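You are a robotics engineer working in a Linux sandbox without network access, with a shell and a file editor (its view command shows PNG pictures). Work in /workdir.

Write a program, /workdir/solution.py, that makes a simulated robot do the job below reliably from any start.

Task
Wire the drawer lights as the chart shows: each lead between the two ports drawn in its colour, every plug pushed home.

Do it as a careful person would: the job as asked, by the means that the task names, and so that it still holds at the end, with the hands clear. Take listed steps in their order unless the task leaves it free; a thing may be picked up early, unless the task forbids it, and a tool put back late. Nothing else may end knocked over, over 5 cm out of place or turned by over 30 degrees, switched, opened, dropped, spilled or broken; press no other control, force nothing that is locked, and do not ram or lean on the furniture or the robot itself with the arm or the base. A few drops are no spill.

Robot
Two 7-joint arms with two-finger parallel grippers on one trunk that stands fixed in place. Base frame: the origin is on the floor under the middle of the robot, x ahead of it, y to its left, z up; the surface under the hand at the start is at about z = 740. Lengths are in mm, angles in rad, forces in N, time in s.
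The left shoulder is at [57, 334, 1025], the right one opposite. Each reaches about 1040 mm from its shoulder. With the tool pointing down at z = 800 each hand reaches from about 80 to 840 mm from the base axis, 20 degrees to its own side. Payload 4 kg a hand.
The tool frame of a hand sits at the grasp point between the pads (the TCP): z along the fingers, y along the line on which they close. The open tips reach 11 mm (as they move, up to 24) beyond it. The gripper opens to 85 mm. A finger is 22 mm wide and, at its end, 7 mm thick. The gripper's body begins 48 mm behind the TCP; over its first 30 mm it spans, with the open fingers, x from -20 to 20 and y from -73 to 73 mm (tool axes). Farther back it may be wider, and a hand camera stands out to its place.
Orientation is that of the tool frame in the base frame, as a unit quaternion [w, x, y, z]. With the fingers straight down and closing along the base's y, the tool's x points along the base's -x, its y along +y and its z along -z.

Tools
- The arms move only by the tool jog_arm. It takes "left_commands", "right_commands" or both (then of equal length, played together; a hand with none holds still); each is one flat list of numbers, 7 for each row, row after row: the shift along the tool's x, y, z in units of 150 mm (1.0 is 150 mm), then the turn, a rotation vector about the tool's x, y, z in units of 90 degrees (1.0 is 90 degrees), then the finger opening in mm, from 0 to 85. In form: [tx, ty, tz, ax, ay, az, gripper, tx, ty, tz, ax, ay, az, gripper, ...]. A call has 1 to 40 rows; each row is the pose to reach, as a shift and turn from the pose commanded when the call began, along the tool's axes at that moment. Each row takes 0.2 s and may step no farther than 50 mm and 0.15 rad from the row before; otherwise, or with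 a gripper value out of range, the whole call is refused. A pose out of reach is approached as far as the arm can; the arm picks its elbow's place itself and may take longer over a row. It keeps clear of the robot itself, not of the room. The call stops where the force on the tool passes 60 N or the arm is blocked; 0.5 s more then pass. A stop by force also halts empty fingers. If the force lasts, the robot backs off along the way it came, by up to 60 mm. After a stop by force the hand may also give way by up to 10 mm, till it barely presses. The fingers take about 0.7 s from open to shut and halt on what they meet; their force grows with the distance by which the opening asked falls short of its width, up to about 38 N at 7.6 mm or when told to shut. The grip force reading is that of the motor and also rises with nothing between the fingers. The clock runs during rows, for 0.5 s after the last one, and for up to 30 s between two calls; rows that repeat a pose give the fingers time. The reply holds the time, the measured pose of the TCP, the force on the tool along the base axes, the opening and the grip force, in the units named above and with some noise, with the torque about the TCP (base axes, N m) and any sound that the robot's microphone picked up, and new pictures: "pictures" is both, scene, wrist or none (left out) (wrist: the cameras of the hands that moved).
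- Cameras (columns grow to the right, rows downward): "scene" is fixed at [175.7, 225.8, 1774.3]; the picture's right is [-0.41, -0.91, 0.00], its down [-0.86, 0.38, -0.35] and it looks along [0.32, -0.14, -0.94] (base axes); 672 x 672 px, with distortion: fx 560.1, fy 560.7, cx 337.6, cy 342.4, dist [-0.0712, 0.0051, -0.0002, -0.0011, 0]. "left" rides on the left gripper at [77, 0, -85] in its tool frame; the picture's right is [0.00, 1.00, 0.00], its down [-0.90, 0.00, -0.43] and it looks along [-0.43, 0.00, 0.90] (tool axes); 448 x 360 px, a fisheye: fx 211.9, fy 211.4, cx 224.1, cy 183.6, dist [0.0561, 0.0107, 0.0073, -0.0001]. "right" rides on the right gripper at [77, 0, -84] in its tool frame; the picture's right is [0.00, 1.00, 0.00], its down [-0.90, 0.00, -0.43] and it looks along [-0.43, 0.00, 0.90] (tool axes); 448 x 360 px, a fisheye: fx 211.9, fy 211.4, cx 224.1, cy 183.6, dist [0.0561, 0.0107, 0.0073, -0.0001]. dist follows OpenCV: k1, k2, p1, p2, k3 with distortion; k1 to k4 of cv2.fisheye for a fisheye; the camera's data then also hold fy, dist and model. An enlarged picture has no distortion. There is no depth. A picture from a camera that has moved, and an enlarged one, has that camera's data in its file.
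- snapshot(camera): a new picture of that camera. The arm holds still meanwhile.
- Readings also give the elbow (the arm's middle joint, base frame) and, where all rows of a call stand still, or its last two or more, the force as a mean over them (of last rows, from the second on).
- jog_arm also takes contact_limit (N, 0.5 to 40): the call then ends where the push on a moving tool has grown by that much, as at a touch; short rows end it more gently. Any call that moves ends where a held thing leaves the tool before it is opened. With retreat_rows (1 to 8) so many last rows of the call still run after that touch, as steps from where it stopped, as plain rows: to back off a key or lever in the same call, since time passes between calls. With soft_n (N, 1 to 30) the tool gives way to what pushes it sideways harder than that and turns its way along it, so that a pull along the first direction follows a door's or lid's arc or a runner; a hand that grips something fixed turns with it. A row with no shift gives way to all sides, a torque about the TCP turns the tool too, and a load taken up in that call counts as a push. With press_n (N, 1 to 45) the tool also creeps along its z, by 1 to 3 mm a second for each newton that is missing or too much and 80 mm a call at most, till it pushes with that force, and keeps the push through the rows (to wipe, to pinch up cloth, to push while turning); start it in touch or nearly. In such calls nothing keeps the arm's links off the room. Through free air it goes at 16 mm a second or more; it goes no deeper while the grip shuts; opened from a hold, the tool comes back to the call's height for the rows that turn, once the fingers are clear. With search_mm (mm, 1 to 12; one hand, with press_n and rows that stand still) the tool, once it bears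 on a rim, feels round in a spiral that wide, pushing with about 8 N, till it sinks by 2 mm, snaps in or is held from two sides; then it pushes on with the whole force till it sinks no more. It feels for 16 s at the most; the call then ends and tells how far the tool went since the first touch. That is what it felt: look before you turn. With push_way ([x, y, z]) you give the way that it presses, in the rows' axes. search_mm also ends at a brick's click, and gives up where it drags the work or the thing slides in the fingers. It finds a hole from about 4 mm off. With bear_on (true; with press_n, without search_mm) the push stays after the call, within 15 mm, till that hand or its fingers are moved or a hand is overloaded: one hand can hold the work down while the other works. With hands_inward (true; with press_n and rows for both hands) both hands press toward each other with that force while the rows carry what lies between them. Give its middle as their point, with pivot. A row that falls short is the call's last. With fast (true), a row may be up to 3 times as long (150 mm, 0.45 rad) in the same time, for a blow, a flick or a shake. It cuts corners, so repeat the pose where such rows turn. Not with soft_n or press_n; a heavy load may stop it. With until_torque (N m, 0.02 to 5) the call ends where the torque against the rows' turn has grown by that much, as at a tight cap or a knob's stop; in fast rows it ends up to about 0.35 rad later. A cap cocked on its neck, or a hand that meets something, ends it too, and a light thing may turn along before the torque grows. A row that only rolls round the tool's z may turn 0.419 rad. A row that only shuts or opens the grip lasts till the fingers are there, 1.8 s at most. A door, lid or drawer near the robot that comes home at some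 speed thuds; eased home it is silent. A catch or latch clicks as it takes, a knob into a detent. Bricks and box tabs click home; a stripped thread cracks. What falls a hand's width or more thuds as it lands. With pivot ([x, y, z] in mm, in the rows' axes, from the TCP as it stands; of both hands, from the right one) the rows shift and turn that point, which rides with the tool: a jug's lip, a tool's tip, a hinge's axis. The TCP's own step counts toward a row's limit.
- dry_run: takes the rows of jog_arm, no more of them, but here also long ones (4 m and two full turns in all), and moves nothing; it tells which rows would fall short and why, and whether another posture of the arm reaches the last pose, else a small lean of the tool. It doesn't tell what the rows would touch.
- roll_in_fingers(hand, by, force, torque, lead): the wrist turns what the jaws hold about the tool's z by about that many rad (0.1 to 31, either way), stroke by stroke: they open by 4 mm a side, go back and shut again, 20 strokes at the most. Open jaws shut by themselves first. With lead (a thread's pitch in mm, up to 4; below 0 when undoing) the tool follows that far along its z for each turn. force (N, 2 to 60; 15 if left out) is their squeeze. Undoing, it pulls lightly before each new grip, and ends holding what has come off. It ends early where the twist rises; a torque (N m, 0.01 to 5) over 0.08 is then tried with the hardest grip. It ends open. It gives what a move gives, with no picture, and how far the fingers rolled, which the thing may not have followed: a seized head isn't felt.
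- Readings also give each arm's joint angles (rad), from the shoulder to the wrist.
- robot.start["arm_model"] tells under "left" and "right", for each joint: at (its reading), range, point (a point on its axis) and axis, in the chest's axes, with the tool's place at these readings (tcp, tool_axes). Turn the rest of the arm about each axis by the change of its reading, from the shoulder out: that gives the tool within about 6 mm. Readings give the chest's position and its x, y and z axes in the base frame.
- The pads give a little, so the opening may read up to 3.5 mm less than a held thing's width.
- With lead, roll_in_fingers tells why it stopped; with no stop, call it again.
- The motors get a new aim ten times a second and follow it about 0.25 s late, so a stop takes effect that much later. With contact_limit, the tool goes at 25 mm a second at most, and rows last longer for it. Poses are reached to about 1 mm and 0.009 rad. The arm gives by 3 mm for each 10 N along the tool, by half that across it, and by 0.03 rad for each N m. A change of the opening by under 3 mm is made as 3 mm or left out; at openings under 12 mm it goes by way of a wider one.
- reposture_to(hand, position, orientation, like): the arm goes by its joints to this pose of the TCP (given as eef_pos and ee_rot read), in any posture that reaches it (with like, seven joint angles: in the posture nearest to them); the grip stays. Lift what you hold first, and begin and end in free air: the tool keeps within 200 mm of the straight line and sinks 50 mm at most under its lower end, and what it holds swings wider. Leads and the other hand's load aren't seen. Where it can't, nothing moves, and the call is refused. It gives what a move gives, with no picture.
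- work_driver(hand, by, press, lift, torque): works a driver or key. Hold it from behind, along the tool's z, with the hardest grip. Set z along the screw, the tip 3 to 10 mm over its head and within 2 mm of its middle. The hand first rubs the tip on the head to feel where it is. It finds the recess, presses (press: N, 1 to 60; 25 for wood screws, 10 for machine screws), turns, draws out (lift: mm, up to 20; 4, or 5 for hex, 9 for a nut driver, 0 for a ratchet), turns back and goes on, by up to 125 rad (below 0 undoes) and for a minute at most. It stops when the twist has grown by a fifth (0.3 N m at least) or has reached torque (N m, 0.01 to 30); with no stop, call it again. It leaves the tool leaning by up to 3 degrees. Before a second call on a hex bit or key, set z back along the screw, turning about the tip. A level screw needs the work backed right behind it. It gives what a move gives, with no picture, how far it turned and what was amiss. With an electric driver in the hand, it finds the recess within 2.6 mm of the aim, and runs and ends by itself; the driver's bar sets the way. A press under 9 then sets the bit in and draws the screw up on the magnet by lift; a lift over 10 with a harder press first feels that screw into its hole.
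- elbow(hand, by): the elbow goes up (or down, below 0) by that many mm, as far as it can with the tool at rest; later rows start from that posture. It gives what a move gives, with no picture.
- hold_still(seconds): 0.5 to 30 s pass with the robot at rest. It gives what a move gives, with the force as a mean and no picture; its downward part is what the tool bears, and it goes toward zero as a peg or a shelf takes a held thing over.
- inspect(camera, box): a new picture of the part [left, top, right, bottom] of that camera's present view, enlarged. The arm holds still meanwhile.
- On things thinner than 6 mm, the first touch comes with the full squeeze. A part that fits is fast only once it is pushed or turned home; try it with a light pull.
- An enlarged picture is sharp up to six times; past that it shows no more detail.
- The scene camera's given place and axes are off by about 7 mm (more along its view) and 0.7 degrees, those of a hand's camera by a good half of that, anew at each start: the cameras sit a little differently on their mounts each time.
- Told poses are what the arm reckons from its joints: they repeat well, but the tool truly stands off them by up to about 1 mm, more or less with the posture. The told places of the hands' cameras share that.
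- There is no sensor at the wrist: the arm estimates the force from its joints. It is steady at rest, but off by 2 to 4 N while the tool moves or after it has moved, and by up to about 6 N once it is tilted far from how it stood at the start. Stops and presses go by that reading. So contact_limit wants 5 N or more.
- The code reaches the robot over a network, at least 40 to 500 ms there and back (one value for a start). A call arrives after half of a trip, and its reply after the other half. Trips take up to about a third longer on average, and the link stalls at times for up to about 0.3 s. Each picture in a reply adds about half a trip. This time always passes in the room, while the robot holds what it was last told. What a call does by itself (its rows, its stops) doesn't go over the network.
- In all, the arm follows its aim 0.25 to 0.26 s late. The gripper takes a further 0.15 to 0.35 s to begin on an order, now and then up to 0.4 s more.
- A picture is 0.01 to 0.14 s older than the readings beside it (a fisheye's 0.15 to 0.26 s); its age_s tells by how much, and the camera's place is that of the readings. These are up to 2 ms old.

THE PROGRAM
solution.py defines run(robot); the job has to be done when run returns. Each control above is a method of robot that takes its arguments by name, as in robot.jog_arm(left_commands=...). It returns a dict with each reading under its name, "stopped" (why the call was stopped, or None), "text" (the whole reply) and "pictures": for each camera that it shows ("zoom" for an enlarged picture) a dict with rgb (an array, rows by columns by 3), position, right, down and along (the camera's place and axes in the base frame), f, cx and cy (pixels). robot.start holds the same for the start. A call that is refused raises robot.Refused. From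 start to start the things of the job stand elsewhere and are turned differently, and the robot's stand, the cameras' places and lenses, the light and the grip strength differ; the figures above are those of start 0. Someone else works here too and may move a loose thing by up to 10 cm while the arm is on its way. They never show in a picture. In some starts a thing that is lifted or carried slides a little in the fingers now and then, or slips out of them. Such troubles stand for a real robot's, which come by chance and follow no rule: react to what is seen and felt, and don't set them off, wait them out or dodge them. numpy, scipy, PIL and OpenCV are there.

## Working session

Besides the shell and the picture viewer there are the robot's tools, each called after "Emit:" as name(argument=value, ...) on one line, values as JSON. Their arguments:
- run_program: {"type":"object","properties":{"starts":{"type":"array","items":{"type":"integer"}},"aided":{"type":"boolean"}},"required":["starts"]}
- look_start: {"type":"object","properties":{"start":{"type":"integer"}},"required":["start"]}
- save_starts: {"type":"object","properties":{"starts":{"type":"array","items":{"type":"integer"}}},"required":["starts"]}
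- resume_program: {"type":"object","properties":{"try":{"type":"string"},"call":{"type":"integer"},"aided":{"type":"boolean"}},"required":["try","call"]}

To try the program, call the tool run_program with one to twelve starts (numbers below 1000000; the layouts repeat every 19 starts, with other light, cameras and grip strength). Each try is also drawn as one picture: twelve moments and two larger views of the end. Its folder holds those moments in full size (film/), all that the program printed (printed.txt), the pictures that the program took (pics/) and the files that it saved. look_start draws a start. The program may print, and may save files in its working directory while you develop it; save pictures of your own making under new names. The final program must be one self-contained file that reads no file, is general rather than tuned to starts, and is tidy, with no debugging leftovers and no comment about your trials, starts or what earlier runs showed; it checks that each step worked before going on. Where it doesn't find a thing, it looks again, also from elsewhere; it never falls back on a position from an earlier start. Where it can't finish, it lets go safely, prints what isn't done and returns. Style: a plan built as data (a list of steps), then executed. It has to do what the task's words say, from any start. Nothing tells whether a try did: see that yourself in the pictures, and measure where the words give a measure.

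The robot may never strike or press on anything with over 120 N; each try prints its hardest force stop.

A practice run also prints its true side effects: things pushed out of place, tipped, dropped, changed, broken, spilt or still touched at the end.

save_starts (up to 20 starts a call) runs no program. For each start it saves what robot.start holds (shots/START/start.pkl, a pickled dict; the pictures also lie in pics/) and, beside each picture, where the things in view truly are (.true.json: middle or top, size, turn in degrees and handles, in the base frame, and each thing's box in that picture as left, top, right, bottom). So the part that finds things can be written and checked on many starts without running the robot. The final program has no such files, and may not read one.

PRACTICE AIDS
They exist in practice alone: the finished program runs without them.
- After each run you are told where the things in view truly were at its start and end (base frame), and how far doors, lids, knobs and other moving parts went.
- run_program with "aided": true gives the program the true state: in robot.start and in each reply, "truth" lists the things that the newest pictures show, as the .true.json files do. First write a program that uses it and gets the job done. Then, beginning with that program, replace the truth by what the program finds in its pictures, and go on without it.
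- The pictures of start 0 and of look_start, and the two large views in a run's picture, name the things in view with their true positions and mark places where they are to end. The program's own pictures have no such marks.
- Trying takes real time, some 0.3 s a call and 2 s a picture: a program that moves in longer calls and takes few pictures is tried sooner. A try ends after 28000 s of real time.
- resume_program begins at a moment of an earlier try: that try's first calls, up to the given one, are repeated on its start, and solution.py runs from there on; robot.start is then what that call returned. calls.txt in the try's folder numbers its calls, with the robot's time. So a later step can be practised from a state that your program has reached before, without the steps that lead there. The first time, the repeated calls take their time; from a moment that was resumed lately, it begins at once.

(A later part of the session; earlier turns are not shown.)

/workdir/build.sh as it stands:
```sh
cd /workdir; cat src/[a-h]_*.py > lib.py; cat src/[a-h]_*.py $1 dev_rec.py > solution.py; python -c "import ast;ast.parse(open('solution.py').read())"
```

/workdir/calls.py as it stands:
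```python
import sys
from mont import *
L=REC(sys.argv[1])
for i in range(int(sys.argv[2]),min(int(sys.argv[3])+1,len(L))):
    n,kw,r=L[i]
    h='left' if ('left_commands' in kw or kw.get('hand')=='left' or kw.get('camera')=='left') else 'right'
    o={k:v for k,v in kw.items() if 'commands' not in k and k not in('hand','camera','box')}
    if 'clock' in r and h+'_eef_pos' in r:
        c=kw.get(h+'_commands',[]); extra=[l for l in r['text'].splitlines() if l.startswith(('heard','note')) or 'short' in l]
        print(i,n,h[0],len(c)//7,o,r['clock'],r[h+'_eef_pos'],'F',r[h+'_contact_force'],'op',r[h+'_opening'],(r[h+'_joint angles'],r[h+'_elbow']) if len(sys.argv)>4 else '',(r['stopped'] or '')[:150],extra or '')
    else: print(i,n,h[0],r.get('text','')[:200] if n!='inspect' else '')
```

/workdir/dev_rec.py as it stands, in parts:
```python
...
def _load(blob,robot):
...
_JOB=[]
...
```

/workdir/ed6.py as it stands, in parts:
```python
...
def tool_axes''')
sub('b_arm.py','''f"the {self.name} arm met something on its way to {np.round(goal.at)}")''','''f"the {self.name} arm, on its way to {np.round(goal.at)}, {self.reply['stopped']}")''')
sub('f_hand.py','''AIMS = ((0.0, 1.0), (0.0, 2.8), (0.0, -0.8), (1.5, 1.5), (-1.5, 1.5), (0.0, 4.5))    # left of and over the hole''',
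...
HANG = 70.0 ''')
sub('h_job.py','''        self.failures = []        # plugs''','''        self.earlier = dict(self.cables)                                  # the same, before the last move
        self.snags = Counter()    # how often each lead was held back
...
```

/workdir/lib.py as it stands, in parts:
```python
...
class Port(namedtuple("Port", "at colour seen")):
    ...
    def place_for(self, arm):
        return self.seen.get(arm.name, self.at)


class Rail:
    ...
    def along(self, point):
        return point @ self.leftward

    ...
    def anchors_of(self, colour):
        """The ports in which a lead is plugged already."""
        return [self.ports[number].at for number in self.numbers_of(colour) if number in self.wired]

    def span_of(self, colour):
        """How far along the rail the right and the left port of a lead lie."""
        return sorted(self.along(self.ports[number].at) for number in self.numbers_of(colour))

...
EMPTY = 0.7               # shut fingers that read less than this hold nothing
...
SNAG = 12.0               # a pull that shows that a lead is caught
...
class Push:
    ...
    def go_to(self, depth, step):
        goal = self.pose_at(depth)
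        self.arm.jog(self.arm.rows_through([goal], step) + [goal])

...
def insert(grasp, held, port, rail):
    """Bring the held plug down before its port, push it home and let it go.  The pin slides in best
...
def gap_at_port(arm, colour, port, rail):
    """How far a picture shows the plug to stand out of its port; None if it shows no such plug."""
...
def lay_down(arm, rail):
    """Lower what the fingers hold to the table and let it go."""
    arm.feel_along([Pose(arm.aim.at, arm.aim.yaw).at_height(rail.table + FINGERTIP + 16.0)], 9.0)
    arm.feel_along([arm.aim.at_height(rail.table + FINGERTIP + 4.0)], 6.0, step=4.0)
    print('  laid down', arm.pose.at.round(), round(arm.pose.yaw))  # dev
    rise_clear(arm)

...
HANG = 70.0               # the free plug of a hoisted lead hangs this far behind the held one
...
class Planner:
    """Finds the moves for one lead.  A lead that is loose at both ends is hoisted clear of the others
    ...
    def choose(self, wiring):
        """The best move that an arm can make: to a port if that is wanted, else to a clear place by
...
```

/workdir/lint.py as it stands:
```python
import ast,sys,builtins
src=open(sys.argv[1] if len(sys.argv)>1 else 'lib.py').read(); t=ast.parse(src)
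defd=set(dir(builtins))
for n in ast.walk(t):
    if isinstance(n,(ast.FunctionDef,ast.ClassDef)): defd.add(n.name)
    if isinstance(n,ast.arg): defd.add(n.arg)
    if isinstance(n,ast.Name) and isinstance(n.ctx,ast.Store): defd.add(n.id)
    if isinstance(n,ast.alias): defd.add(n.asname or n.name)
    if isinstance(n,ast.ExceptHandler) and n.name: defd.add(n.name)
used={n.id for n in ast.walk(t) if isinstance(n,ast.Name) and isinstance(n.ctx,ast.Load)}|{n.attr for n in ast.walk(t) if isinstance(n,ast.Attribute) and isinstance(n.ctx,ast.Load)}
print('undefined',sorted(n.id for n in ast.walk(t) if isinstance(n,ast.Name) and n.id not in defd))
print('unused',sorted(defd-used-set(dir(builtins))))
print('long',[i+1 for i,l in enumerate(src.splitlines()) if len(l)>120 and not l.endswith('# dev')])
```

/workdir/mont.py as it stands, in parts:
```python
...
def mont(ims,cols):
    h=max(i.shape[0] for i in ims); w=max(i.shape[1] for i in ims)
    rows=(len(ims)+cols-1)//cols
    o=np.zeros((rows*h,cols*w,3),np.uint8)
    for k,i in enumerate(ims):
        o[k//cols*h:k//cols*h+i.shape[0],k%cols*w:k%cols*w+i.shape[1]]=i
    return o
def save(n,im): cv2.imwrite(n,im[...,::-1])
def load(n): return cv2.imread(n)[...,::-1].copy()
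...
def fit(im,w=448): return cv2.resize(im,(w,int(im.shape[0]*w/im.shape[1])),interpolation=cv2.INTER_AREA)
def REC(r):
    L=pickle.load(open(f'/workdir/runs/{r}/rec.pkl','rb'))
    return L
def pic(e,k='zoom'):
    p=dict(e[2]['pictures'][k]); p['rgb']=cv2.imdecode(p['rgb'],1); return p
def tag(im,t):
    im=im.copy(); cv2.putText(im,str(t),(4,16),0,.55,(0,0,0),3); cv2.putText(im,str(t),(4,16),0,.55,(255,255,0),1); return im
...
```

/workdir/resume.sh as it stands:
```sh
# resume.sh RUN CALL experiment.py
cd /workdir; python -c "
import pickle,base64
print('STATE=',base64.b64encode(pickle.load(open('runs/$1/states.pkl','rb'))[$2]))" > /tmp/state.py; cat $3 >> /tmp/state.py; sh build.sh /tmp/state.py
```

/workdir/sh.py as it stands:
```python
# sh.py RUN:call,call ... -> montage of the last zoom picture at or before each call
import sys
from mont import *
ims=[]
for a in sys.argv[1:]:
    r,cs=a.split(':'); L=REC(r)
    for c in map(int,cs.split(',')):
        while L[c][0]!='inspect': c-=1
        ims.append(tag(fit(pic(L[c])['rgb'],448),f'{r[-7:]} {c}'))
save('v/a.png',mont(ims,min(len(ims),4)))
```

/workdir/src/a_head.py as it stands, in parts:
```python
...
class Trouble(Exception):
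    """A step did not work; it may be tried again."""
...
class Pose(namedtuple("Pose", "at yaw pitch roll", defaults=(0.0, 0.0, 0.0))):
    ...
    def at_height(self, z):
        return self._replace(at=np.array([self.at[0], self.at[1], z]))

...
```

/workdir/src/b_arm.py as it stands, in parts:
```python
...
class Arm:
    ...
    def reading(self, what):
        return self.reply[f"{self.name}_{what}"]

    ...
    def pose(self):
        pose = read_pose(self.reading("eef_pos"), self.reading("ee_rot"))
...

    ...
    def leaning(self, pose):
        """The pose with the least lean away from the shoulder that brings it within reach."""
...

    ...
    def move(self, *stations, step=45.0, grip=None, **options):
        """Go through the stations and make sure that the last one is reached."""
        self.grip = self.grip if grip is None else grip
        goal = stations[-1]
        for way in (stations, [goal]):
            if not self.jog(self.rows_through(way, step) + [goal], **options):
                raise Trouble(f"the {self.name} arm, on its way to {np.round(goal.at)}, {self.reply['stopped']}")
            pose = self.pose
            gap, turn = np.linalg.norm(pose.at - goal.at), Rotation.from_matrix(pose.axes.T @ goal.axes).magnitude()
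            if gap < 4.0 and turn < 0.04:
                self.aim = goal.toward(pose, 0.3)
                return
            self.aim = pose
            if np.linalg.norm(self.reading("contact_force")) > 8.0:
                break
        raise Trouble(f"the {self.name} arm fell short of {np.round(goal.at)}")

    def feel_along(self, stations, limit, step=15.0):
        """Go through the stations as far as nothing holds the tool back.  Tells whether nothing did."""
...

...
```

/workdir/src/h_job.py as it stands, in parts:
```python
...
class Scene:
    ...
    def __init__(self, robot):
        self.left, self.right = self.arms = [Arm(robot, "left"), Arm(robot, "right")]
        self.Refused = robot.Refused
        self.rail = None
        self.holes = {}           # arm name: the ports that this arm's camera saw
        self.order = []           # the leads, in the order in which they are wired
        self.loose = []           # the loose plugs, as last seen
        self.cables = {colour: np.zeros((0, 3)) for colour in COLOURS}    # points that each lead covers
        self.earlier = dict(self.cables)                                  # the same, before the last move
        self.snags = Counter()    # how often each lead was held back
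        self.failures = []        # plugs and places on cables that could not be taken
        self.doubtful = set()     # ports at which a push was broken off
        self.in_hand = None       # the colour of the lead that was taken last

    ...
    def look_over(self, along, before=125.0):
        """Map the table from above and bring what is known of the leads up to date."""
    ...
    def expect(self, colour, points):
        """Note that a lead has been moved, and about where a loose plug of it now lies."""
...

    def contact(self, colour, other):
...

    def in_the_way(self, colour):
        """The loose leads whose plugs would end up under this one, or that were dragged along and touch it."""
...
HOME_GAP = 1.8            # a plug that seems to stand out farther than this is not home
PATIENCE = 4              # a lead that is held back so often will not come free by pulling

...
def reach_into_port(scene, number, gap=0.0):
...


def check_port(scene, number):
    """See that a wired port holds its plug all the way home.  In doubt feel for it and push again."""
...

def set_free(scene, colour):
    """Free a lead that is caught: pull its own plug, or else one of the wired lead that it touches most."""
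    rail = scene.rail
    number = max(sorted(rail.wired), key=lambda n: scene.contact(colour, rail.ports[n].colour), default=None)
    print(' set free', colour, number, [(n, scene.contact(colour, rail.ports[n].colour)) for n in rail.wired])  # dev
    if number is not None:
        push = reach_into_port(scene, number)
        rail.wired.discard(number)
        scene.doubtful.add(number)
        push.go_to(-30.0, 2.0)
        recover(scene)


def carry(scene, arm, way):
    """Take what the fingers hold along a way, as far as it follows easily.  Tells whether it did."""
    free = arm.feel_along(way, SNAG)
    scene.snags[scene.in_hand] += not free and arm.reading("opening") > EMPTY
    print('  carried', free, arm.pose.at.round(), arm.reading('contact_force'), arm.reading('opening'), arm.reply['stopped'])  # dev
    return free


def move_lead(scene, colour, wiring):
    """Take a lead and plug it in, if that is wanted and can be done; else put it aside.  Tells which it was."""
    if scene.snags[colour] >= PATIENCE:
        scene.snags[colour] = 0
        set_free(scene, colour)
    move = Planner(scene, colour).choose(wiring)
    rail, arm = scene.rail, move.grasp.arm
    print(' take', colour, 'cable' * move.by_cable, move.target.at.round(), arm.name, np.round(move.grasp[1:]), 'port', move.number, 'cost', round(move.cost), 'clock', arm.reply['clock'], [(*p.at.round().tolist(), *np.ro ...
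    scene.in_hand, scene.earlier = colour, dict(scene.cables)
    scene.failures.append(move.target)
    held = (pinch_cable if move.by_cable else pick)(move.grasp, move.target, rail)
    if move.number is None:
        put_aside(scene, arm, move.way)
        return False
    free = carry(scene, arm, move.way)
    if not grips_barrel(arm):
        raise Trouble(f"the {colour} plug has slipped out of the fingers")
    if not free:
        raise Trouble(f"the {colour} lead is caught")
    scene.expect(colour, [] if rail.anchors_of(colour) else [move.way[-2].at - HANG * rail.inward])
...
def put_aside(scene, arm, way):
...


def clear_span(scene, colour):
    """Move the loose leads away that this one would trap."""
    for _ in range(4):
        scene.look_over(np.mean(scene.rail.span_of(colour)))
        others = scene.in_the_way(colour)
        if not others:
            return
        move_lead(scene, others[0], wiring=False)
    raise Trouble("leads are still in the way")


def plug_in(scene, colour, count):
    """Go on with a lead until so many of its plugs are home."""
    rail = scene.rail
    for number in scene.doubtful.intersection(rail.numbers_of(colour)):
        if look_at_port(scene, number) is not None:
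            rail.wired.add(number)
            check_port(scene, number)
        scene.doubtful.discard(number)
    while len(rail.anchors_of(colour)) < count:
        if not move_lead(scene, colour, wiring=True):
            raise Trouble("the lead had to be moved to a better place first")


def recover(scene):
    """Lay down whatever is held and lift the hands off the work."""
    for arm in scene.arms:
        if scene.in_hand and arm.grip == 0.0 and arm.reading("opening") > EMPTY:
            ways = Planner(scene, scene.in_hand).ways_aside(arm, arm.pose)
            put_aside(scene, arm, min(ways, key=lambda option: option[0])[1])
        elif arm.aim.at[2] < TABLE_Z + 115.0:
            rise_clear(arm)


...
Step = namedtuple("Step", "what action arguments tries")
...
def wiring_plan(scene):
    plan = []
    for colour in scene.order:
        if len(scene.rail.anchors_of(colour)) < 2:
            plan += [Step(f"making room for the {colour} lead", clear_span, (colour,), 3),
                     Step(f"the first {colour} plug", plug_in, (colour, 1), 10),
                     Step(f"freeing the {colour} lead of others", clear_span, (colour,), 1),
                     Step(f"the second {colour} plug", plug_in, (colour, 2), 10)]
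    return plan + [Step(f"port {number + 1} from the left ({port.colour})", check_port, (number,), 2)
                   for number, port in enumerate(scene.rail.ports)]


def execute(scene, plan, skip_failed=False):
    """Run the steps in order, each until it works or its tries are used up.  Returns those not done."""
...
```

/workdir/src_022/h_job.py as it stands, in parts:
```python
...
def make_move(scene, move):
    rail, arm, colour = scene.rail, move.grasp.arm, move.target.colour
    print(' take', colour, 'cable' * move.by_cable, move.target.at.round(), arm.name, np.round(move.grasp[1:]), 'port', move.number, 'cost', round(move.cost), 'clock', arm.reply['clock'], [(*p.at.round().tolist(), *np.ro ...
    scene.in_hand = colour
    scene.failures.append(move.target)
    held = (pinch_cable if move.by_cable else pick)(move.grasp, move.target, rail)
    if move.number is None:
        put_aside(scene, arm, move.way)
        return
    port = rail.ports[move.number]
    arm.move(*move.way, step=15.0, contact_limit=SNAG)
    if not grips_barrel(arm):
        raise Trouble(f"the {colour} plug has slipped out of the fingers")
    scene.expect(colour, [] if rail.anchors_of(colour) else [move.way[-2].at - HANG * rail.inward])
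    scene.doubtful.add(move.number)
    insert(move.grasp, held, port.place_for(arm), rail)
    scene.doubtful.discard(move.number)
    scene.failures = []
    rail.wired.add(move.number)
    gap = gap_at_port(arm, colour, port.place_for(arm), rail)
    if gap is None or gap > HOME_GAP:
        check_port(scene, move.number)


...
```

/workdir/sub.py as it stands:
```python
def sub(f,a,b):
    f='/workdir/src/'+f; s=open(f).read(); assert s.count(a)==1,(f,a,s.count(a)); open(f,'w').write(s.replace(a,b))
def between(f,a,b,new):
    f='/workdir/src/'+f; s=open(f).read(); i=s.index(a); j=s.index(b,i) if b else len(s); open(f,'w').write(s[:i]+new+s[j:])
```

```bash
cd /workdir; cat > ed7.py <<'E'
from sub import *
sub('b_arm.py','''                raise Trouble(f"the {self.name} arm, on its way to {np.round(goal.at)}, {self.reply['stopped']}")''','''                raise Trouble(self.reply["stopped"].partition(";")[0])''')
between('h_job.py','def set_free(scene, colour):','def clear_span','''def set_free(scene, colour):
    """Free a lead that is caught: pull its own plug, or else one of the wired lead that it touches most."""
    rail = scene.rail
    contacts = {number: scene.contact(colour, rail.ports[number].colour) for number in rail.wired}
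    print(' set free', colour, contacts)  # dev
    if any(contacts.values()):
        number = max(contacts, key=contacts.get)
        push = reach_into_port(scene, number)
        rail.wired.discard(number)
        scene.doubtful.add(number)
        push.go_to(-30.0, 2.0)
        print('  pulled', push.depth, push.arm.reading('contact_force'), push.arm.reading('opening'), push.arm.heard)  # dev
        recover(scene)


def put_down(scene, arm):
    lay_down(arm, scene.rail)
    scene.expect(scene.in_hand, [arm.aim.at])
    scene.look_over(scene.rail.along(arm.aim.at))


def carry(scene, arm, way):
    """Take what the fingers hold along a way.  If it is held back, bring it back and put it down."""
    start, colour = arm.aim, scene.in_hand
    free = arm.feel_along(way, SNAG)
    print('  carried', free, arm.pose.at.round(), arm.reading('contact_force'), arm.reading('opening'))  # dev
    if arm.reading("opening") < EMPTY:
        raise Trouble(f"the {colour} lead has slipped out of the fingers")
    if not free:
        scene.snags[colour] += 1
        arm.feel_along([arm.leaning(start.at_height(arm.aim.at[2]))], SNAG)
        put_down(scene, arm)
        raise Trouble(f"the {colour} lead is caught")


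def move_lead(scene, colour, wiring):
    """Take a lead and plug it in, if that is wanted and can be done; else put it aside.  Tells which it was."""
    if scene.snags[colour] >= PATIENCE:
        scene.snags[colour] = 0
        set_free(scene, colour)
    move = Planner(scene, colour).choose(wiring)
    rail, arm = scene.rail, move.grasp.arm
    print(' take', colour, 'cable' * move.by_cable, move.target.at.round(), arm.name, np.round(move.grasp[1:]), 'port', move.number, 'cost', round(move.cost), 'clock', arm.reply['clock'], [(*p.at.round().tolist(), *np.round(p[1:]).tolist()) for p in move.way[1:]])  # dev
    scene.in_hand, scene.earlier = colour, dict(scene.cables)
    scene.failures.append(move.target)
    held = (pinch_cable if move.by_cable else pick)(move.grasp, move.target, rail)
    carry(scene, arm, move.way)
    if move.number is None:
        put_down(scene, arm)
        return False
    scene.expect(colour, [] if rail.anchors_of(colour) else [move.way[-2].at - HANG * rail.inward])
    port = rail.ports[move.number].place_for(arm)
    scene.doubtful.add(move.number)
    insert(move.grasp, held, port, rail)
    scene.doubtful.discard(move.number)
    scene.failures, scene.snags[colour] = [], 0
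    rail.wired.add(move.number)
    gap = gap_at_port(arm, colour, port, rail)
    if gap is None or gap > HOME_GAP:
        check_port(scene, move.number)
    return True


''')
sub('h_job.py','''            put_aside(scene, arm, min(ways, key=lambda option: option[0])[1])
''','''            carry(scene, arm, min(ways, key=lambda option: option[0])[1])
            put_down(scene, arm)
''')
sub('h_job.py','PATIENCE = 4 ','PATIENCE = 2 ')
E
python ed7.py && sh build.sh && python lint.py
cat > e9.py <<'E'
def experiment(scene):
    scene.snags=Counter()
    scene.earlier=_load2(STATE0).cables
    _JOB[:]=[scene]
    execute(scene,[Step("freeing", clear_span, ('black',), 1), Step("second", plug_in, ('black',2), 3)])
    scene.look_over(-250.0)
def _load2(b):
    return _load(b,types.SimpleNamespace(Refused=Exception,hold_still=lambda **k:None))
E
python -c "
import pickle,base64
print('STATE0=',base64.b64encode(pickle.load(open('runs/022_start30/states.pkl','rb'))[243]))" >> e9.py; sh resume.sh 022_start30 273 e9.py; sed -n 270,278p runs/022_start30/calls.txt | cut -c1-150; python calls.py 022_start30 270 275
```

```text
undefined []
unused ['_', '__init__']
long []
270 601.5 s jog_arm
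271 604.5 s jog_arm
272 606.0 s hold_still
273 606.4 s inspect
274 609.1 s jog_arm
275 610.6 s hold_still
276 610.9 s inspect
277 611.8 s dry_run
278 616.1 s jog_arm
270 jog_arm r 3 {} 601.5 [688.3, -292.2, 793.6] F [0.0, -1.0, 0.1] op 22.3   
271 jog_arm r 7 {'contact_limit': 12.0} 604.5 [688.2, -292.4, 843.9] F [0.2, 0.1, -0.5] op 22.3   
272 hold_still r 0 {'seconds': 0.7} 606.0 [688.0, -292.4, 843.6] F [0.2, 0.0, -0.4] op 22.3   
273 inspect r 
274 jog_arm r 7 {} 609.1 [580.4, -148.0, 985.5] F [0.6, -0.6, -0.2] op 19.1   
275 hold_still r 0 {'seconds': 0.7} 610.6 [580.7, -148.2, 985.3] F [0.6, -0.5, -0.2] op 19.1   
```

Emit:
resume_program(try="022_start30", call=273)

```text
start 30: the program ran to its end; ended at 657 s after 27 calls; force stops 0; side effects: none; picture: runs/023_start30/film.png
truly, at the start (base frame, mm): orange lead middle [550.0, 182.0, 744.0]; orange plug middle [653.0, 218.0, 746.0], turned -83.0 degrees; orange plug middle [660.0, 175.0, 746.0], turned -85.0 degrees; red lead middle [477.0, 434.0, 743.0]; red plug middle [582.0, 465.0, 746.0], turned -86.0 degrees; red plug middle [585.0, 419.0, 746.0], turned -86.0 degrees; yellow lead middle [522.0, 3.0, 743.0]; yellow plug middle [628.0, 31.0, 746.0], turned -87.0 degrees; yellow plug middle [630.0, -15.0, 746.0], turned -87.0 degrees; blue lead middle [483.0, 296.0, 743.0]; blue plug middle [591.0, 308.0, 746.0], turned -96.0 degrees; blue plug middle [586.0, 262.0, 746.0], turned -96.0 degrees; green lead middle [504.0, -256.0, 745.0]; green plug middle [616.0, -282.0, 746.0], turned -114.0 degrees; green plug middle [576.0, -337.0, 746.0], turned -122.0 degrees; purple lead middle [539.0, 136.0, 744.0]
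truly, at the end (base frame, mm): orange lead middle [588.0, 439.0, 756.0]; orange plug middle [692.0, 475.0, 774.0], turned -90.0 degrees; orange plug middle [692.0, 400.0, 774.0], turned -90.0 degrees; red lead middle [517.0, 541.0, 743.0]; red plug middle [616.0, 592.0, 747.0], turned -75.0 degrees; red plug middle [628.0, 536.0, 747.0], turned -79.0 degrees; yellow lead middle [522.0, 3.0, 743.0]; yellow plug middle [628.0, 31.0, 746.0], turned -87.0 degrees; yellow plug middle [630.0, -15.0, 746.0], turned -87.0 degrees; blue lead middle [483.0, 296.0, 743.0]; blue plug middle [591.0, 308.0, 746.0], turned -96.0 degrees; blue plug middle [586.0, 262.0, 747.0], turned -96.0 degrees; green lead middle [490.0, -293.0, 756.0]; green plug middle [424.0, -222.0, 747.0], turned 26.0 degrees; green plug middle [440.0, -228.0, 748.0], turned -151.0 degrees; purple lead middle [554.0, 199.0, 743.0]
```

```bash
cd /workdir; cut -c1-300 runs/023_start30/dev.txt; python calls.py 023_start30 1 30 | cut -c1-200; cat runs/023_start30/printed.txt
```

```text
[1] STEP freeing
[7]  find green -286 [(435.0, -190.0, 100, 1.2, 0.0, 186.0), (449.0, -202.0, 80, 1.18, 0.0, 208.0), (535.0, -297.0, 180, 0.88, 0.0, 1.0)]
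[8]  take green  [ 449. -202.  746.] right [80.  0.  0.] port None cost 41 clock 615.4 [(448.0, -205.0, 1190.0, 80.0, 0.0, -0.0), (478.0, 78.0, 1190.0, 90.0, 11.0, -11.0), (478.0, 78.0, 820.0, 90.0, 0.0, 0.0)]
[11]   first [ 451.  -202.3  746.3] 78.6 0.81 guess [ 449. -202.  746.] 80
[14]   plug [ 450.5 -202.7  747.4] 80.1 2.6 0.86 [  0. 232.] over table 1.1
[14]   grasp z 768.3 shift 39.0
[21]   opening 5.3 held [-2.9  0.  22.1] [-1.     0.     0.006] [0.1 0.2 0.1]
[22] freeing: the fingers shut to 5 mm, not on the green plug alone
[24] STEP second
1 hold_still r 0 {'seconds': 0.5} 607.9 [688.1, -292.5, 843.6] F [0.2, 0.1, -0.5] op 22.3   
2 jog_arm r 6 {} 610.1 [580.2, -223.0, 985.4] F [0.6, 0.4, 0.7] op 19.1   
3 hold_still r 0 {'seconds': 0.7} 611.6 [580.5, -223.1, 985.1] F [0.6, 0.4, 0.6] op 19.1   
4 inspect r 
5 jog_arm r 3 {} 613.8 [579.8, -286.9, 985.3] F [0.8, 0.3, 0.1] op 19.1   
6 hold_still r 0 {'seconds': 0.7} 615.4 [579.9, -286.6, 985.0] F [0.9, 0.2, 0.1] op 19.1   
7 inspect r 
8 dry_run r every row is in reach
9 jog_arm r 12 {} 620.2 [393.6, -195.3, 865.7] F [1.0, -1.5, 1.3] op 19.1   
10 hold_still r 0 {'seconds': 0.7} 621.7 [393.8, -195.5, 865.8] F [1.1, -1.4, 1.5] op 19.1   
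11 inspect r 
12 jog_arm r 3 {} 623.6 [450.5, -206.1, 816.7] F [0.8, 0.0, 1.1] op 19.1   
13 hold_still r 0 {'seconds': 0.7} 625.2 [450.3, -205.8, 817.2] F [1.0, -0.2, 0.7] op 19.1   
14 inspect r 
15 jog_arm r 2 {} 627.2 [456.1, -165.8, 812.2] F [0.1, -1.5, 0.8] op 19.1   
16 jog_arm r 2 {} 628.5 [456.9, -167.2, 812.3] F [0.5, -1.0, 0.5] op 19.1   
17 jog_arm r 2 {} 629.7 [456.2, -166.1, 812.4] F [0.7, -1.2, 0.7] op 19.1   
18 jog_arm r 7 {'contact_limit': 9.0} 631.9 [456.5, -166.4, 784.4] F [1.0, -0.7, 1.7] op 19.1   
19 jog_arm r 7 {'contact_limit': 9.0} 634.1 [456.5, -167.1, 768.2] F [1.1, -0.2, 0.9] op 19.1   
20 jog_arm r 11 {'contact_limit': 9.0} 637.1 [449.9, -205.1, 768.4] F [0.3, 0.9, -0.4] op 19.1   
21 jog_arm r 3 {} 639.2 [450.1, -204.9, 768.4] F [0.7, 0.5, -0.2] op 5.3   
22 jog_arm r 3 {} 641.0 [450.1, -204.9, 768.5] F [0.7, 0.4, -0.2] op 23.9   
23 jog_arm r 3 {} 642.4 [450.1, -204.9, 768.5] F [0.7, 0.5, -0.2] op 23.9   
24 jog_arm r 15 {'contact_limit': 9.0} 651.7 [449.9, -205.6, 979.9] F [1.9, -0.1, -0.8] op 23.9   
25 jog_arm r 12 {} 654.9 [580.2, -250.4, 985.3] F [-0.5, -0.5, 0.4] op 20.0   
26 hold_still r 0 {'seconds': 0.7} 656.4 [580.1, -250.4, 985.4] F [-0.4, -0.6, 0.3] op 20.0   
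27 inspect r 
```

```bash
cd /workdir; for d in runs/02[123]_start*; do grep -B1 -A3 -E 'shift (-|[1-9])' $d/dev.txt | sed "s#^#${d:5} #" | cut -c1-170; done; python sh.py 023_start30:7,11,14,27 022_start30:351,354,371,374
```

```text
021_start7 [471]   plug [404.  336.  746.3] -63.4 -1.4 0.99 [  0. 221.] over table 0.6
021_start7 [471]   grasp z 767.7 shift 24.0
021_start7 [478]   opening 12.8 held [-3.5  0.1 21.7] [-1.    -0.     0.003] [-0.2  0.4 -0.1]
021_start7 [481]   in hand [-3.6 -1.8 21.7] [-1.     0.012  0.003] tip [-25.2  -1.6  21.8] 0.12 12.8
021_start7 [481] the first blue plug: the blue plug has shifted in the fingers
022_start22 [218]   plug [524.  155.5 746.1] -25.1 -0.2 1.0 [  0. 232.] over table -0.3
022_start22 [218]   grasp z 768.3 shift 39.0
022_start22 [223]   opening 12.9 held [-2.8  0.6 22.1] [-1.    -0.002  0.001] [ 0.  -0.5  0.2]
022_start22 [226]   in hand [-2.5 -0.1 22.1] [-1.    -0.     0.001] tip [-24.1  -0.1  22.2] 1.0 12.9
022_start22 [231]   in hand [-3.   0.2 22.1] [-1.     0.     0.001] tip [-24.6   0.2  22.1] 1.0 12.9
022_start30 [354]   plug [ 480.9 -178.2  748.7] -72.6 -7.1 0.6 [  0. 160.] over table 2.4
022_start30 [354]   grasp z 768.3 shift -24.0
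022_start30 [361]   opening 0.0 held [-2.7  0.5 20.1] [-0.992 -0.001  0.124] [0.6 0.7 0.8]
022_start30 [362] the second purple plug: the fingers shut to 0 mm, not on the purple plug alone
022_start30 [367]  find purple -179 [(492.0, -206.0, -90, 1.35, 0.0, 125.0)]
022_start30 --
022_start30 [1096]   plug [ 591.4 -213.8  746.9] 104.5 0.8 0.83 [22. 87.] over table 0.6
022_start30 [1096]   grasp z 768.3 shift 39.0
022_start30 [1103]   opening 12.9 held [-3.3 -0.9 21.6] [-1.    -0.001 -0.005] [-0.3 -0.3  0.6]
022_start30 [1106]   in hand [-2.3 -0.3 21.6] [-1.     0.001 -0.004] tip [-23.9  -0.2  21.5] 1.0 12.9
022_start30 [1110]   in hand [-2.7 -0.1 21.6] [-1.    -0.001 -0.004] tip [-24.3  -0.2  21.5] 0.84 12.9
023_start30 [14]   plug [ 450.5 -202.7  747.4] 80.1 2.6 0.86 [  0. 232.] over table 1.1
023_start30 [14]   grasp z 768.3 shift 39.0
023_start30 [21]   opening 5.3 held [-2.9  0.  22.1] [-1.     0.     0.006] [0.1 0.2 0.1]
023_start30 [22] freeing: the fingers shut to 5 mm, not on the green plug alone
023_start30 [24] STEP second
```

View /workdir/v/a.png

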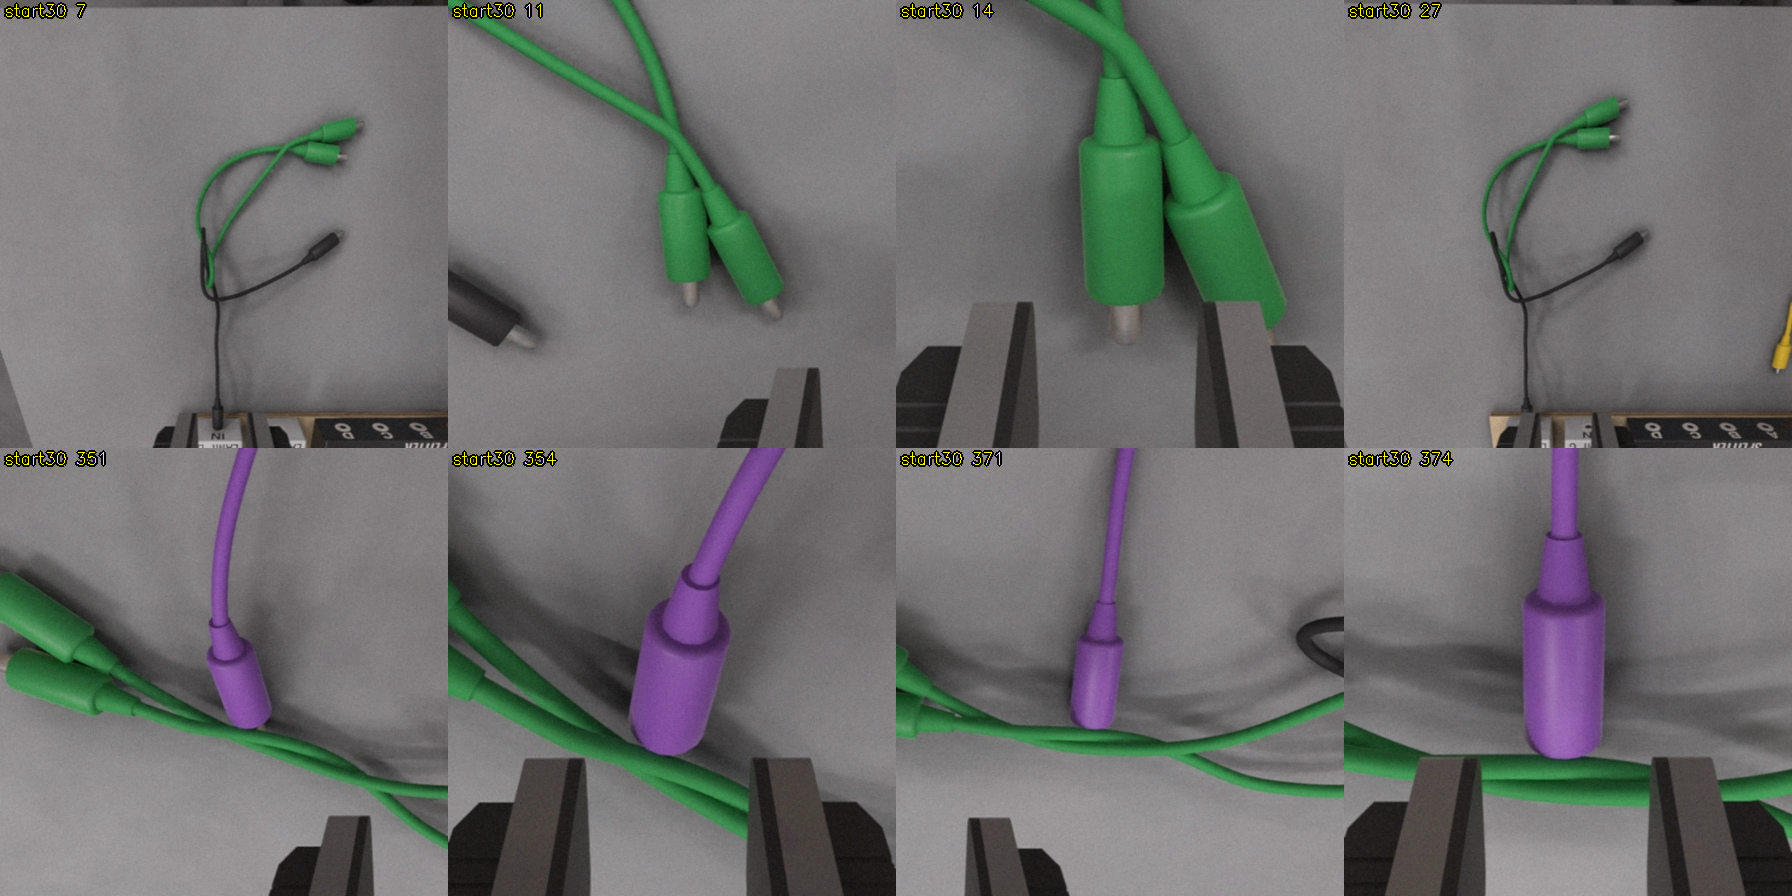

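```bash
cd /workdir; python - <<'E'
from sub import *
sub('h_job.py','clear_span, (colour,), 3)','clear_span, (colour,), 7)')
sub('h_job.py','clear_span, (colour,), 1)','clear_span, (colour,), 7)')
sub('h_job.py','''    for _ in range(4):
        scene.look_over(np.mean(scene.rail.span_of(colour)))
        others = scene.in_the_way(colour)
        if not others:
            return
        move_lead(scene, others[0], wiring=False)
    raise Trouble("leads are still in the way")
''','''    for moves in itertools.count():
        scene.look_over(np.mean(scene.rail.span_of(colour)))
        others = scene.in_the_way(colour)
        if not others:
            return
        if moves == 3:
            raise Trouble("leads are still in the way")
        move_lead(scene, others[0], wiring=False)
''')
E
sed -i "s/('black',), 1)/('black',), 7)/" e9.py; sh resume.sh 022_start30 273 e9.py
```

```text
(no output)
```

```bash
cd /workdir; python - <<'E'
from sub import *
sub('h_job.py','''    scene.in_hand, scene.earlier = colour, dict(scene.cables)
''','''    scene.in_hand = colour
''')
sub('h_job.py','''    while len(rail.anchors_of(colour)) < count:
        if not''','''    while len(rail.anchors_of(colour)) < count:
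        scene.earlier = dict(scene.cables)
        if not''')
sub('h_job.py','# the same, before the last move','# the same, before a lead went to its port')
E
sh resume.sh 022_start30 273 e9.py; python lint.py
```

```text
undefined []
unused ['_', '__init__']
long []
```

Emit:
resume_program(try="022_start30", call=273)

```text
start 30: the program ran to its end; ended at 1334 s after 276 calls; force stops 0; side effects: none; picture: runs/024_start30/film.png
truly, at the start (base frame, mm): orange lead middle [550.0, 182.0, 744.0]; orange plug middle [653.0, 218.0, 746.0], turned -83.0 degrees; orange plug middle [660.0, 175.0, 746.0], turned -85.0 degrees; red lead middle [477.0, 434.0, 743.0]; red plug middle [582.0, 465.0, 746.0], turned -86.0 degrees; red plug middle [585.0, 419.0, 746.0], turned -86.0 degrees; yellow lead middle [522.0, 3.0, 743.0]; yellow plug middle [628.0, 31.0, 746.0], turned -87.0 degrees; yellow plug middle [630.0, -15.0, 746.0], turned -87.0 degrees; blue lead middle [483.0, 296.0, 743.0]; blue plug middle [591.0, 308.0, 746.0], turned -96.0 degrees; blue plug middle [586.0, 262.0, 746.0], turned -96.0 degrees; green lead middle [504.0, -256.0, 745.0]; green plug middle [616.0, -282.0, 746.0], turned -114.0 degrees; green plug middle [576.0, -337.0, 746.0], turned -122.0 degrees; purple lead middle [539.0, 136.0, 744.0]
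truly, at the end (base frame, mm): orange lead middle [588.0, 439.0, 756.0]; orange plug middle [692.0, 475.0, 774.0], turned -90.0 degrees; orange plug middle [692.0, 400.0, 774.0], turned -90.0 degrees; red lead middle [517.0, 541.0, 743.0]; red plug middle [616.0, 592.0, 747.0], turned -75.0 degrees; red plug middle [628.0, 536.0, 747.0], turned -79.0 degrees; yellow lead middle [522.0, 3.0, 743.0]; yellow plug middle [628.0, 31.0, 746.0], turned -87.0 degrees; yellow plug middle [630.0, -15.0, 746.0], turned -87.0 degrees; blue lead middle [483.0, 296.0, 743.0]; blue plug middle [591.0, 308.0, 746.0], turned -96.0 degrees; blue plug middle [586.0, 262.0, 747.0], turned -96.0 degrees; green lead middle [496.0, -144.0, 754.0]; green plug middle [442.0, -172.0, 747.0], turned -156.0 degrees; green plug middle [580.0, -79.0, 746.0], turned 19.0 degrees; purple lead middle [554.0, 199.0, 743.0]
```

```bash
cd /workdir; grep -vE 'first|push|grasp z|eased|hole off' runs/024_start30/dev.txt | cut -c1-250; cat > shm.py <<'E'
# shm.py RUN [first last] -> montage of the overview pictures
import sys
from mont import *
L=REC(sys.argv[1]); a,b=map(int,sys.argv[2:4]) if len(sys.argv)>2 else (0,9999)
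cs=[i for i,(n,k,r) in enumerate(L) if a<=i<=b and n=='inspect' and abs(k['box'][2]-k['box'][0]-220)<1 and k['box'][1]<1]
cs=[c for c,d in zip(cs,cs[1:]+[99999]) if d-c>4][:15]
save('v/a.png',mont([tag(fit(pic(L[c])['rgb'],380),c) for c in cs],min(len(cs),5)))
E
python shm.py 024_start30
```

```text
[1] STEP freeing
[7]  find green -286 [(434.0, -190.0, 100, 1.2, 0.0, 173.0), (449.0, -203.0, 80, 1.19, 0.0, 209.0), (535.0, -298.0, 180, 0.88, 0.0, 2.0)]
[8]  take green  [ 449. -203.  746.] right [80.  0.  0.] port None cost 41 clock 615.3 [(448.0, -206.0, 1190.0, 80.0, 0.0, -0.0), (478.0, 78.0, 1190.0, 90.0, 11.0, -11.0), (478.0, 78.0, 820.0, 90.0, 0.0, 0.0)]
[14]   plug [ 450.5 -202.4  747. ] 80.1 3.4 0.85 [  0. 235.] over table 0.6
[19]   opening 5.3 held [-3.3 -0.2 22.1] [-1.     0.002  0.001] [-0.2 -0.1  0. ]
[20] freeing: the fingers shut to 5 mm, not on the green plug alone
[28]  find green -304 [(423.0, -222.0, 110, 1.2, 0.0, 218.0), (440.0, -226.0, 90, 1.15, 0.0, 236.0), (552.0, -300.0, 0, 0.87, 0.0, 1.0)]
[29]  take green  [ 440. -226.  746.] right [90.  0.  0.] port None cost 42 clock 657.7 [(440.0, -229.0, 1190.0, 90.0, 0.0, -0.0), (478.0, 78.0, 1190.0, 90.0, 11.0, -11.0), (478.0, 78.0, 820.0, 90.0, 0.0, 0.0)]
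[35]   plug [ 440.2 -227.6  747.8] 90.8 3.6 0.95 [  0. 252.] over table 1.5
[40]   opening 12.9 held [-2.7  0.6 20.5] [-0.998 -0.001 -0.062] [0.6 0.4 0. ]
[43]   in hand [-3.3 -0.6 20.4] [-0.998  0.003 -0.063] tip [-24.9  -0.5  19.1] 1.0 12.9
[44]   carried False [ 441. -231. 1126.] [5.1, -1.2, -4.4] 12.9
[47]   laid down [ 438. -230.  768.] 90
[52] freeing: the green lead is caught
[58]  find green -268 [(414.0, -239.0, 110, 1.34, 0.0, 0.0), (468.0, -296.0, -110, 1.3, 0.0, 0.0)]
[59]  take green  [ 468. -296.  746.] right [-110.    0.    0.] port None cost 26 clock 738.1 [(469.0, -293.0, 1190.0, -110.0, -0.0, 0.0), (478.0, 78.0, 1190.0, -90.0, -11.0, 11.0), (478.0, 78.0, 820.0, -90.0, 0.0, 0.0)]
[65]   plug [ 470.9 -294.9  747.7] -124.5 0.2 0.53 [ 0. 11.] over table 1.4
[71]   opening 12.9 held [-3.6  0.1 22. ] [-1.    -0.001 -0.01 ] [ 0.4  0.4 -0.1]
[74]   in hand [-4.7 -0.1 21.9] [-1.     0.    -0.011] tip [-26.3  -0.1  21.7] 0.76 12.9
[75]   carried False [ 470. -294. 1095.] [5.1, -0.4, -6.9] 12.9
[78]   laid down [ 468. -289.  768.] -107
[83] freeing: the green lead is caught
[86]  set free green {0: 0, 1: 0, 13: 67}
[90]   pulled -29.452227476222422 [2.3, 0.1, 0.5] 12.9 heard: pop
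[92]   carried True [ 625. -203.  820.] [1.2, -0.3, 1.0] 12.9
[94]   laid down [ 624. -202.  768.] 0
[102]  find green -239 [(592.0, -284.0, -100, 1.32, 0.0, 0.0), (510.0, -190.0, 80, 1.02, 0.0, 90.0), (477.0, -194.0, 20, 0.9, 0.0, 163.0)]
[103]  take green  [ 592. -284.  746.] right [-100.    0.    0.] port None cost 9 clock 885.1 [(575.0, -281.0, 1190.0, -100.0, -2.0, 8.0), (625.0, -362.0, 1190.0, -0.0, 16.0, -1.0), (625.0, -362.0, 820.0, -0.0, 0.0, 0.0)]
[109]   plug [ 590.8 -281.9  747.8] -98.5 -3.5 0.58 [0. 0.] over table 1.5
[114]   opening 12.9 held [-2.8 -0.8 18.1] [-0.998  0.004  0.058] [ 0.7 -0.3  0.2]
[117]   in hand [-2.9 -0.1 18.1] [-0.998  0.004  0.058] tip [-24.5   0.   19.4] 0.49 12.9
[119]   carried True [ 625. -362.  820.] [0.5, -0.4, 0.0] 12.9
[121]   laid down [ 626. -363.  776.] 0
[129] STEP second
[132]   home? black [-0.9 -0.1 -0. ] 0.22
[135]   home? black [-1.2 -0.1 -0. ] 0.21
[138]  find black -349 [(666.0, -347.0, 90, 1.24, 0.0, 0.0)]
[139]  take black cable [ 644. -445.  746.] right [71.  0.  0.] port None cost 21 clock 980.0 [(575.0, -448.0, 1190.0, 71.0, 1.0, -8.0), (625.0, -222.0, 1190.0, 71.0, 16.0, 3.0), (625.0, -222.0, 820.0, 71.0, 0.0, 0.0)]
[144]   pinch [ 635. -442.  746.] 71 9.0 [-0.3 -0.1 -0.4]
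[145]   opening 2.1
[147]   carried True [ 625. -222.  821.] [0.6, 0.1, 2.1] 2.1
[149]   laid down [ 624. -222.  770.] 71
[157]  find black -159 [(647.0, -129.0, 80, 1.29, 0.0, 0.0), (633.0, -189.0, 90, 1.28, 0.0, 3.0), (631.0, -227.0, -100, 0.95, 1.0, 130.0)]
[158]  take black  [ 647. -129.  746.] right [80.  0.  0.] port 13 cost 0 clock 1060.2 [(575.0, -132.0, 1190.0, 80.0, 4.0, -7.0), (570.0, -117.0, 1190.0, -0.0, 7.0, 3.0), (570.0, -117.0, 1060.0, -0.0, 0.0, 0.0), (654.0, -292.0, 870.0, -0.0, 0.0, 0.0)
[164]   plug [ 644.1 -130.1  749.9] 65.2 -14.3 0.64 [0. 0.] over table 3.6
[170]   opening 12.9 held [-3.3 -0.5 17.2] [-0.969  0.002  0.246] [-0.3 -0.  -0.3]
[173]   in hand [-3.3 -0.4 17.2] [-0.969 -0.01   0.247] tip [-24.2  -0.6  22.6] 0.84 12.9
[175]   carried True [ 654. -293.  869.] [0.4, 2.1, -0.1] 12.9
[178]   in hand [-2.6  0.1 17.2] [-0.969 -0.017  0.248] tip [-23.5  -0.3  22.5] 0.78 12.9
[186]   in hand [-2.   0.8 17.1] [-0.968 -0.029  0.249] tip [-22.9   0.1  22.4] 0.57 12.9
[197]   in hand [-1.9  0.6 17.1] [-0.968 -0.036  0.249] tip [-22.8  -0.2  22.4] 0.61 12.9
[205]   in hand [-2.   0.3 17.1] [-0.968 -0.043  0.249] tip [-22.9  -0.6  22.5] 0.67 12.9
[213]   in hand [-1.8  0.3 17.1] [-0.967 -0.043  0.249] tip [-22.7  -0.6  22.4] 0.65 12.9
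[225]   in hand [-2.   0.2 17.1] [-0.967 -0.045  0.249] tip [-22.9  -0.8  22.5] 0.65 12.9
[237]   in hand [-2.3 -0.2 17.2] [-0.968 -0.021  0.251] tip [-23.2  -0.7  22.6] 0.94 12.9
[240] second: the black plug did not go into its port
[242]   carried True [ 604. -103.  819.] [-0.6, -0.2, 0.9] 12.9
[244]   laid down [ 603. -103.  768.] 0
[252]   home? black [-1.1 -0.  -0. ] 0.21
[255]   home? black [-1.2 -0.1 -0. ] 0.21
[258]  find black -99 [(609.0, -91.0, -40, 1.31, 0.0, 57.0), (570.0, -109.0, 30, 1.29, 0.0, 108.0), (473.0, -138.0, 20, 0.87, 22.0, 190.0)]
[259]  take black  [609. -91. 746.] right [-40.   0.   0.] port 11 cost 6 clock 1300.6 [(575.0, -89.0, 1190.0, -40.0, 7.0, 15.0), (570.0, -343.0, 1190.0, -0.0, 0.0, -0.0), (570.0, -343.0, 1060.0, -0.0, 0.0, -0.0), (654.0, -153.0, 870.0, -0.0, 0.0, 0.
[265]   plug [606.6 -90.9 749.3] -38.6 -9.3 0.57 [ 0. 84.] over table 2.9
[271] second: the right arm fell short of [604. -89. 768.]
```

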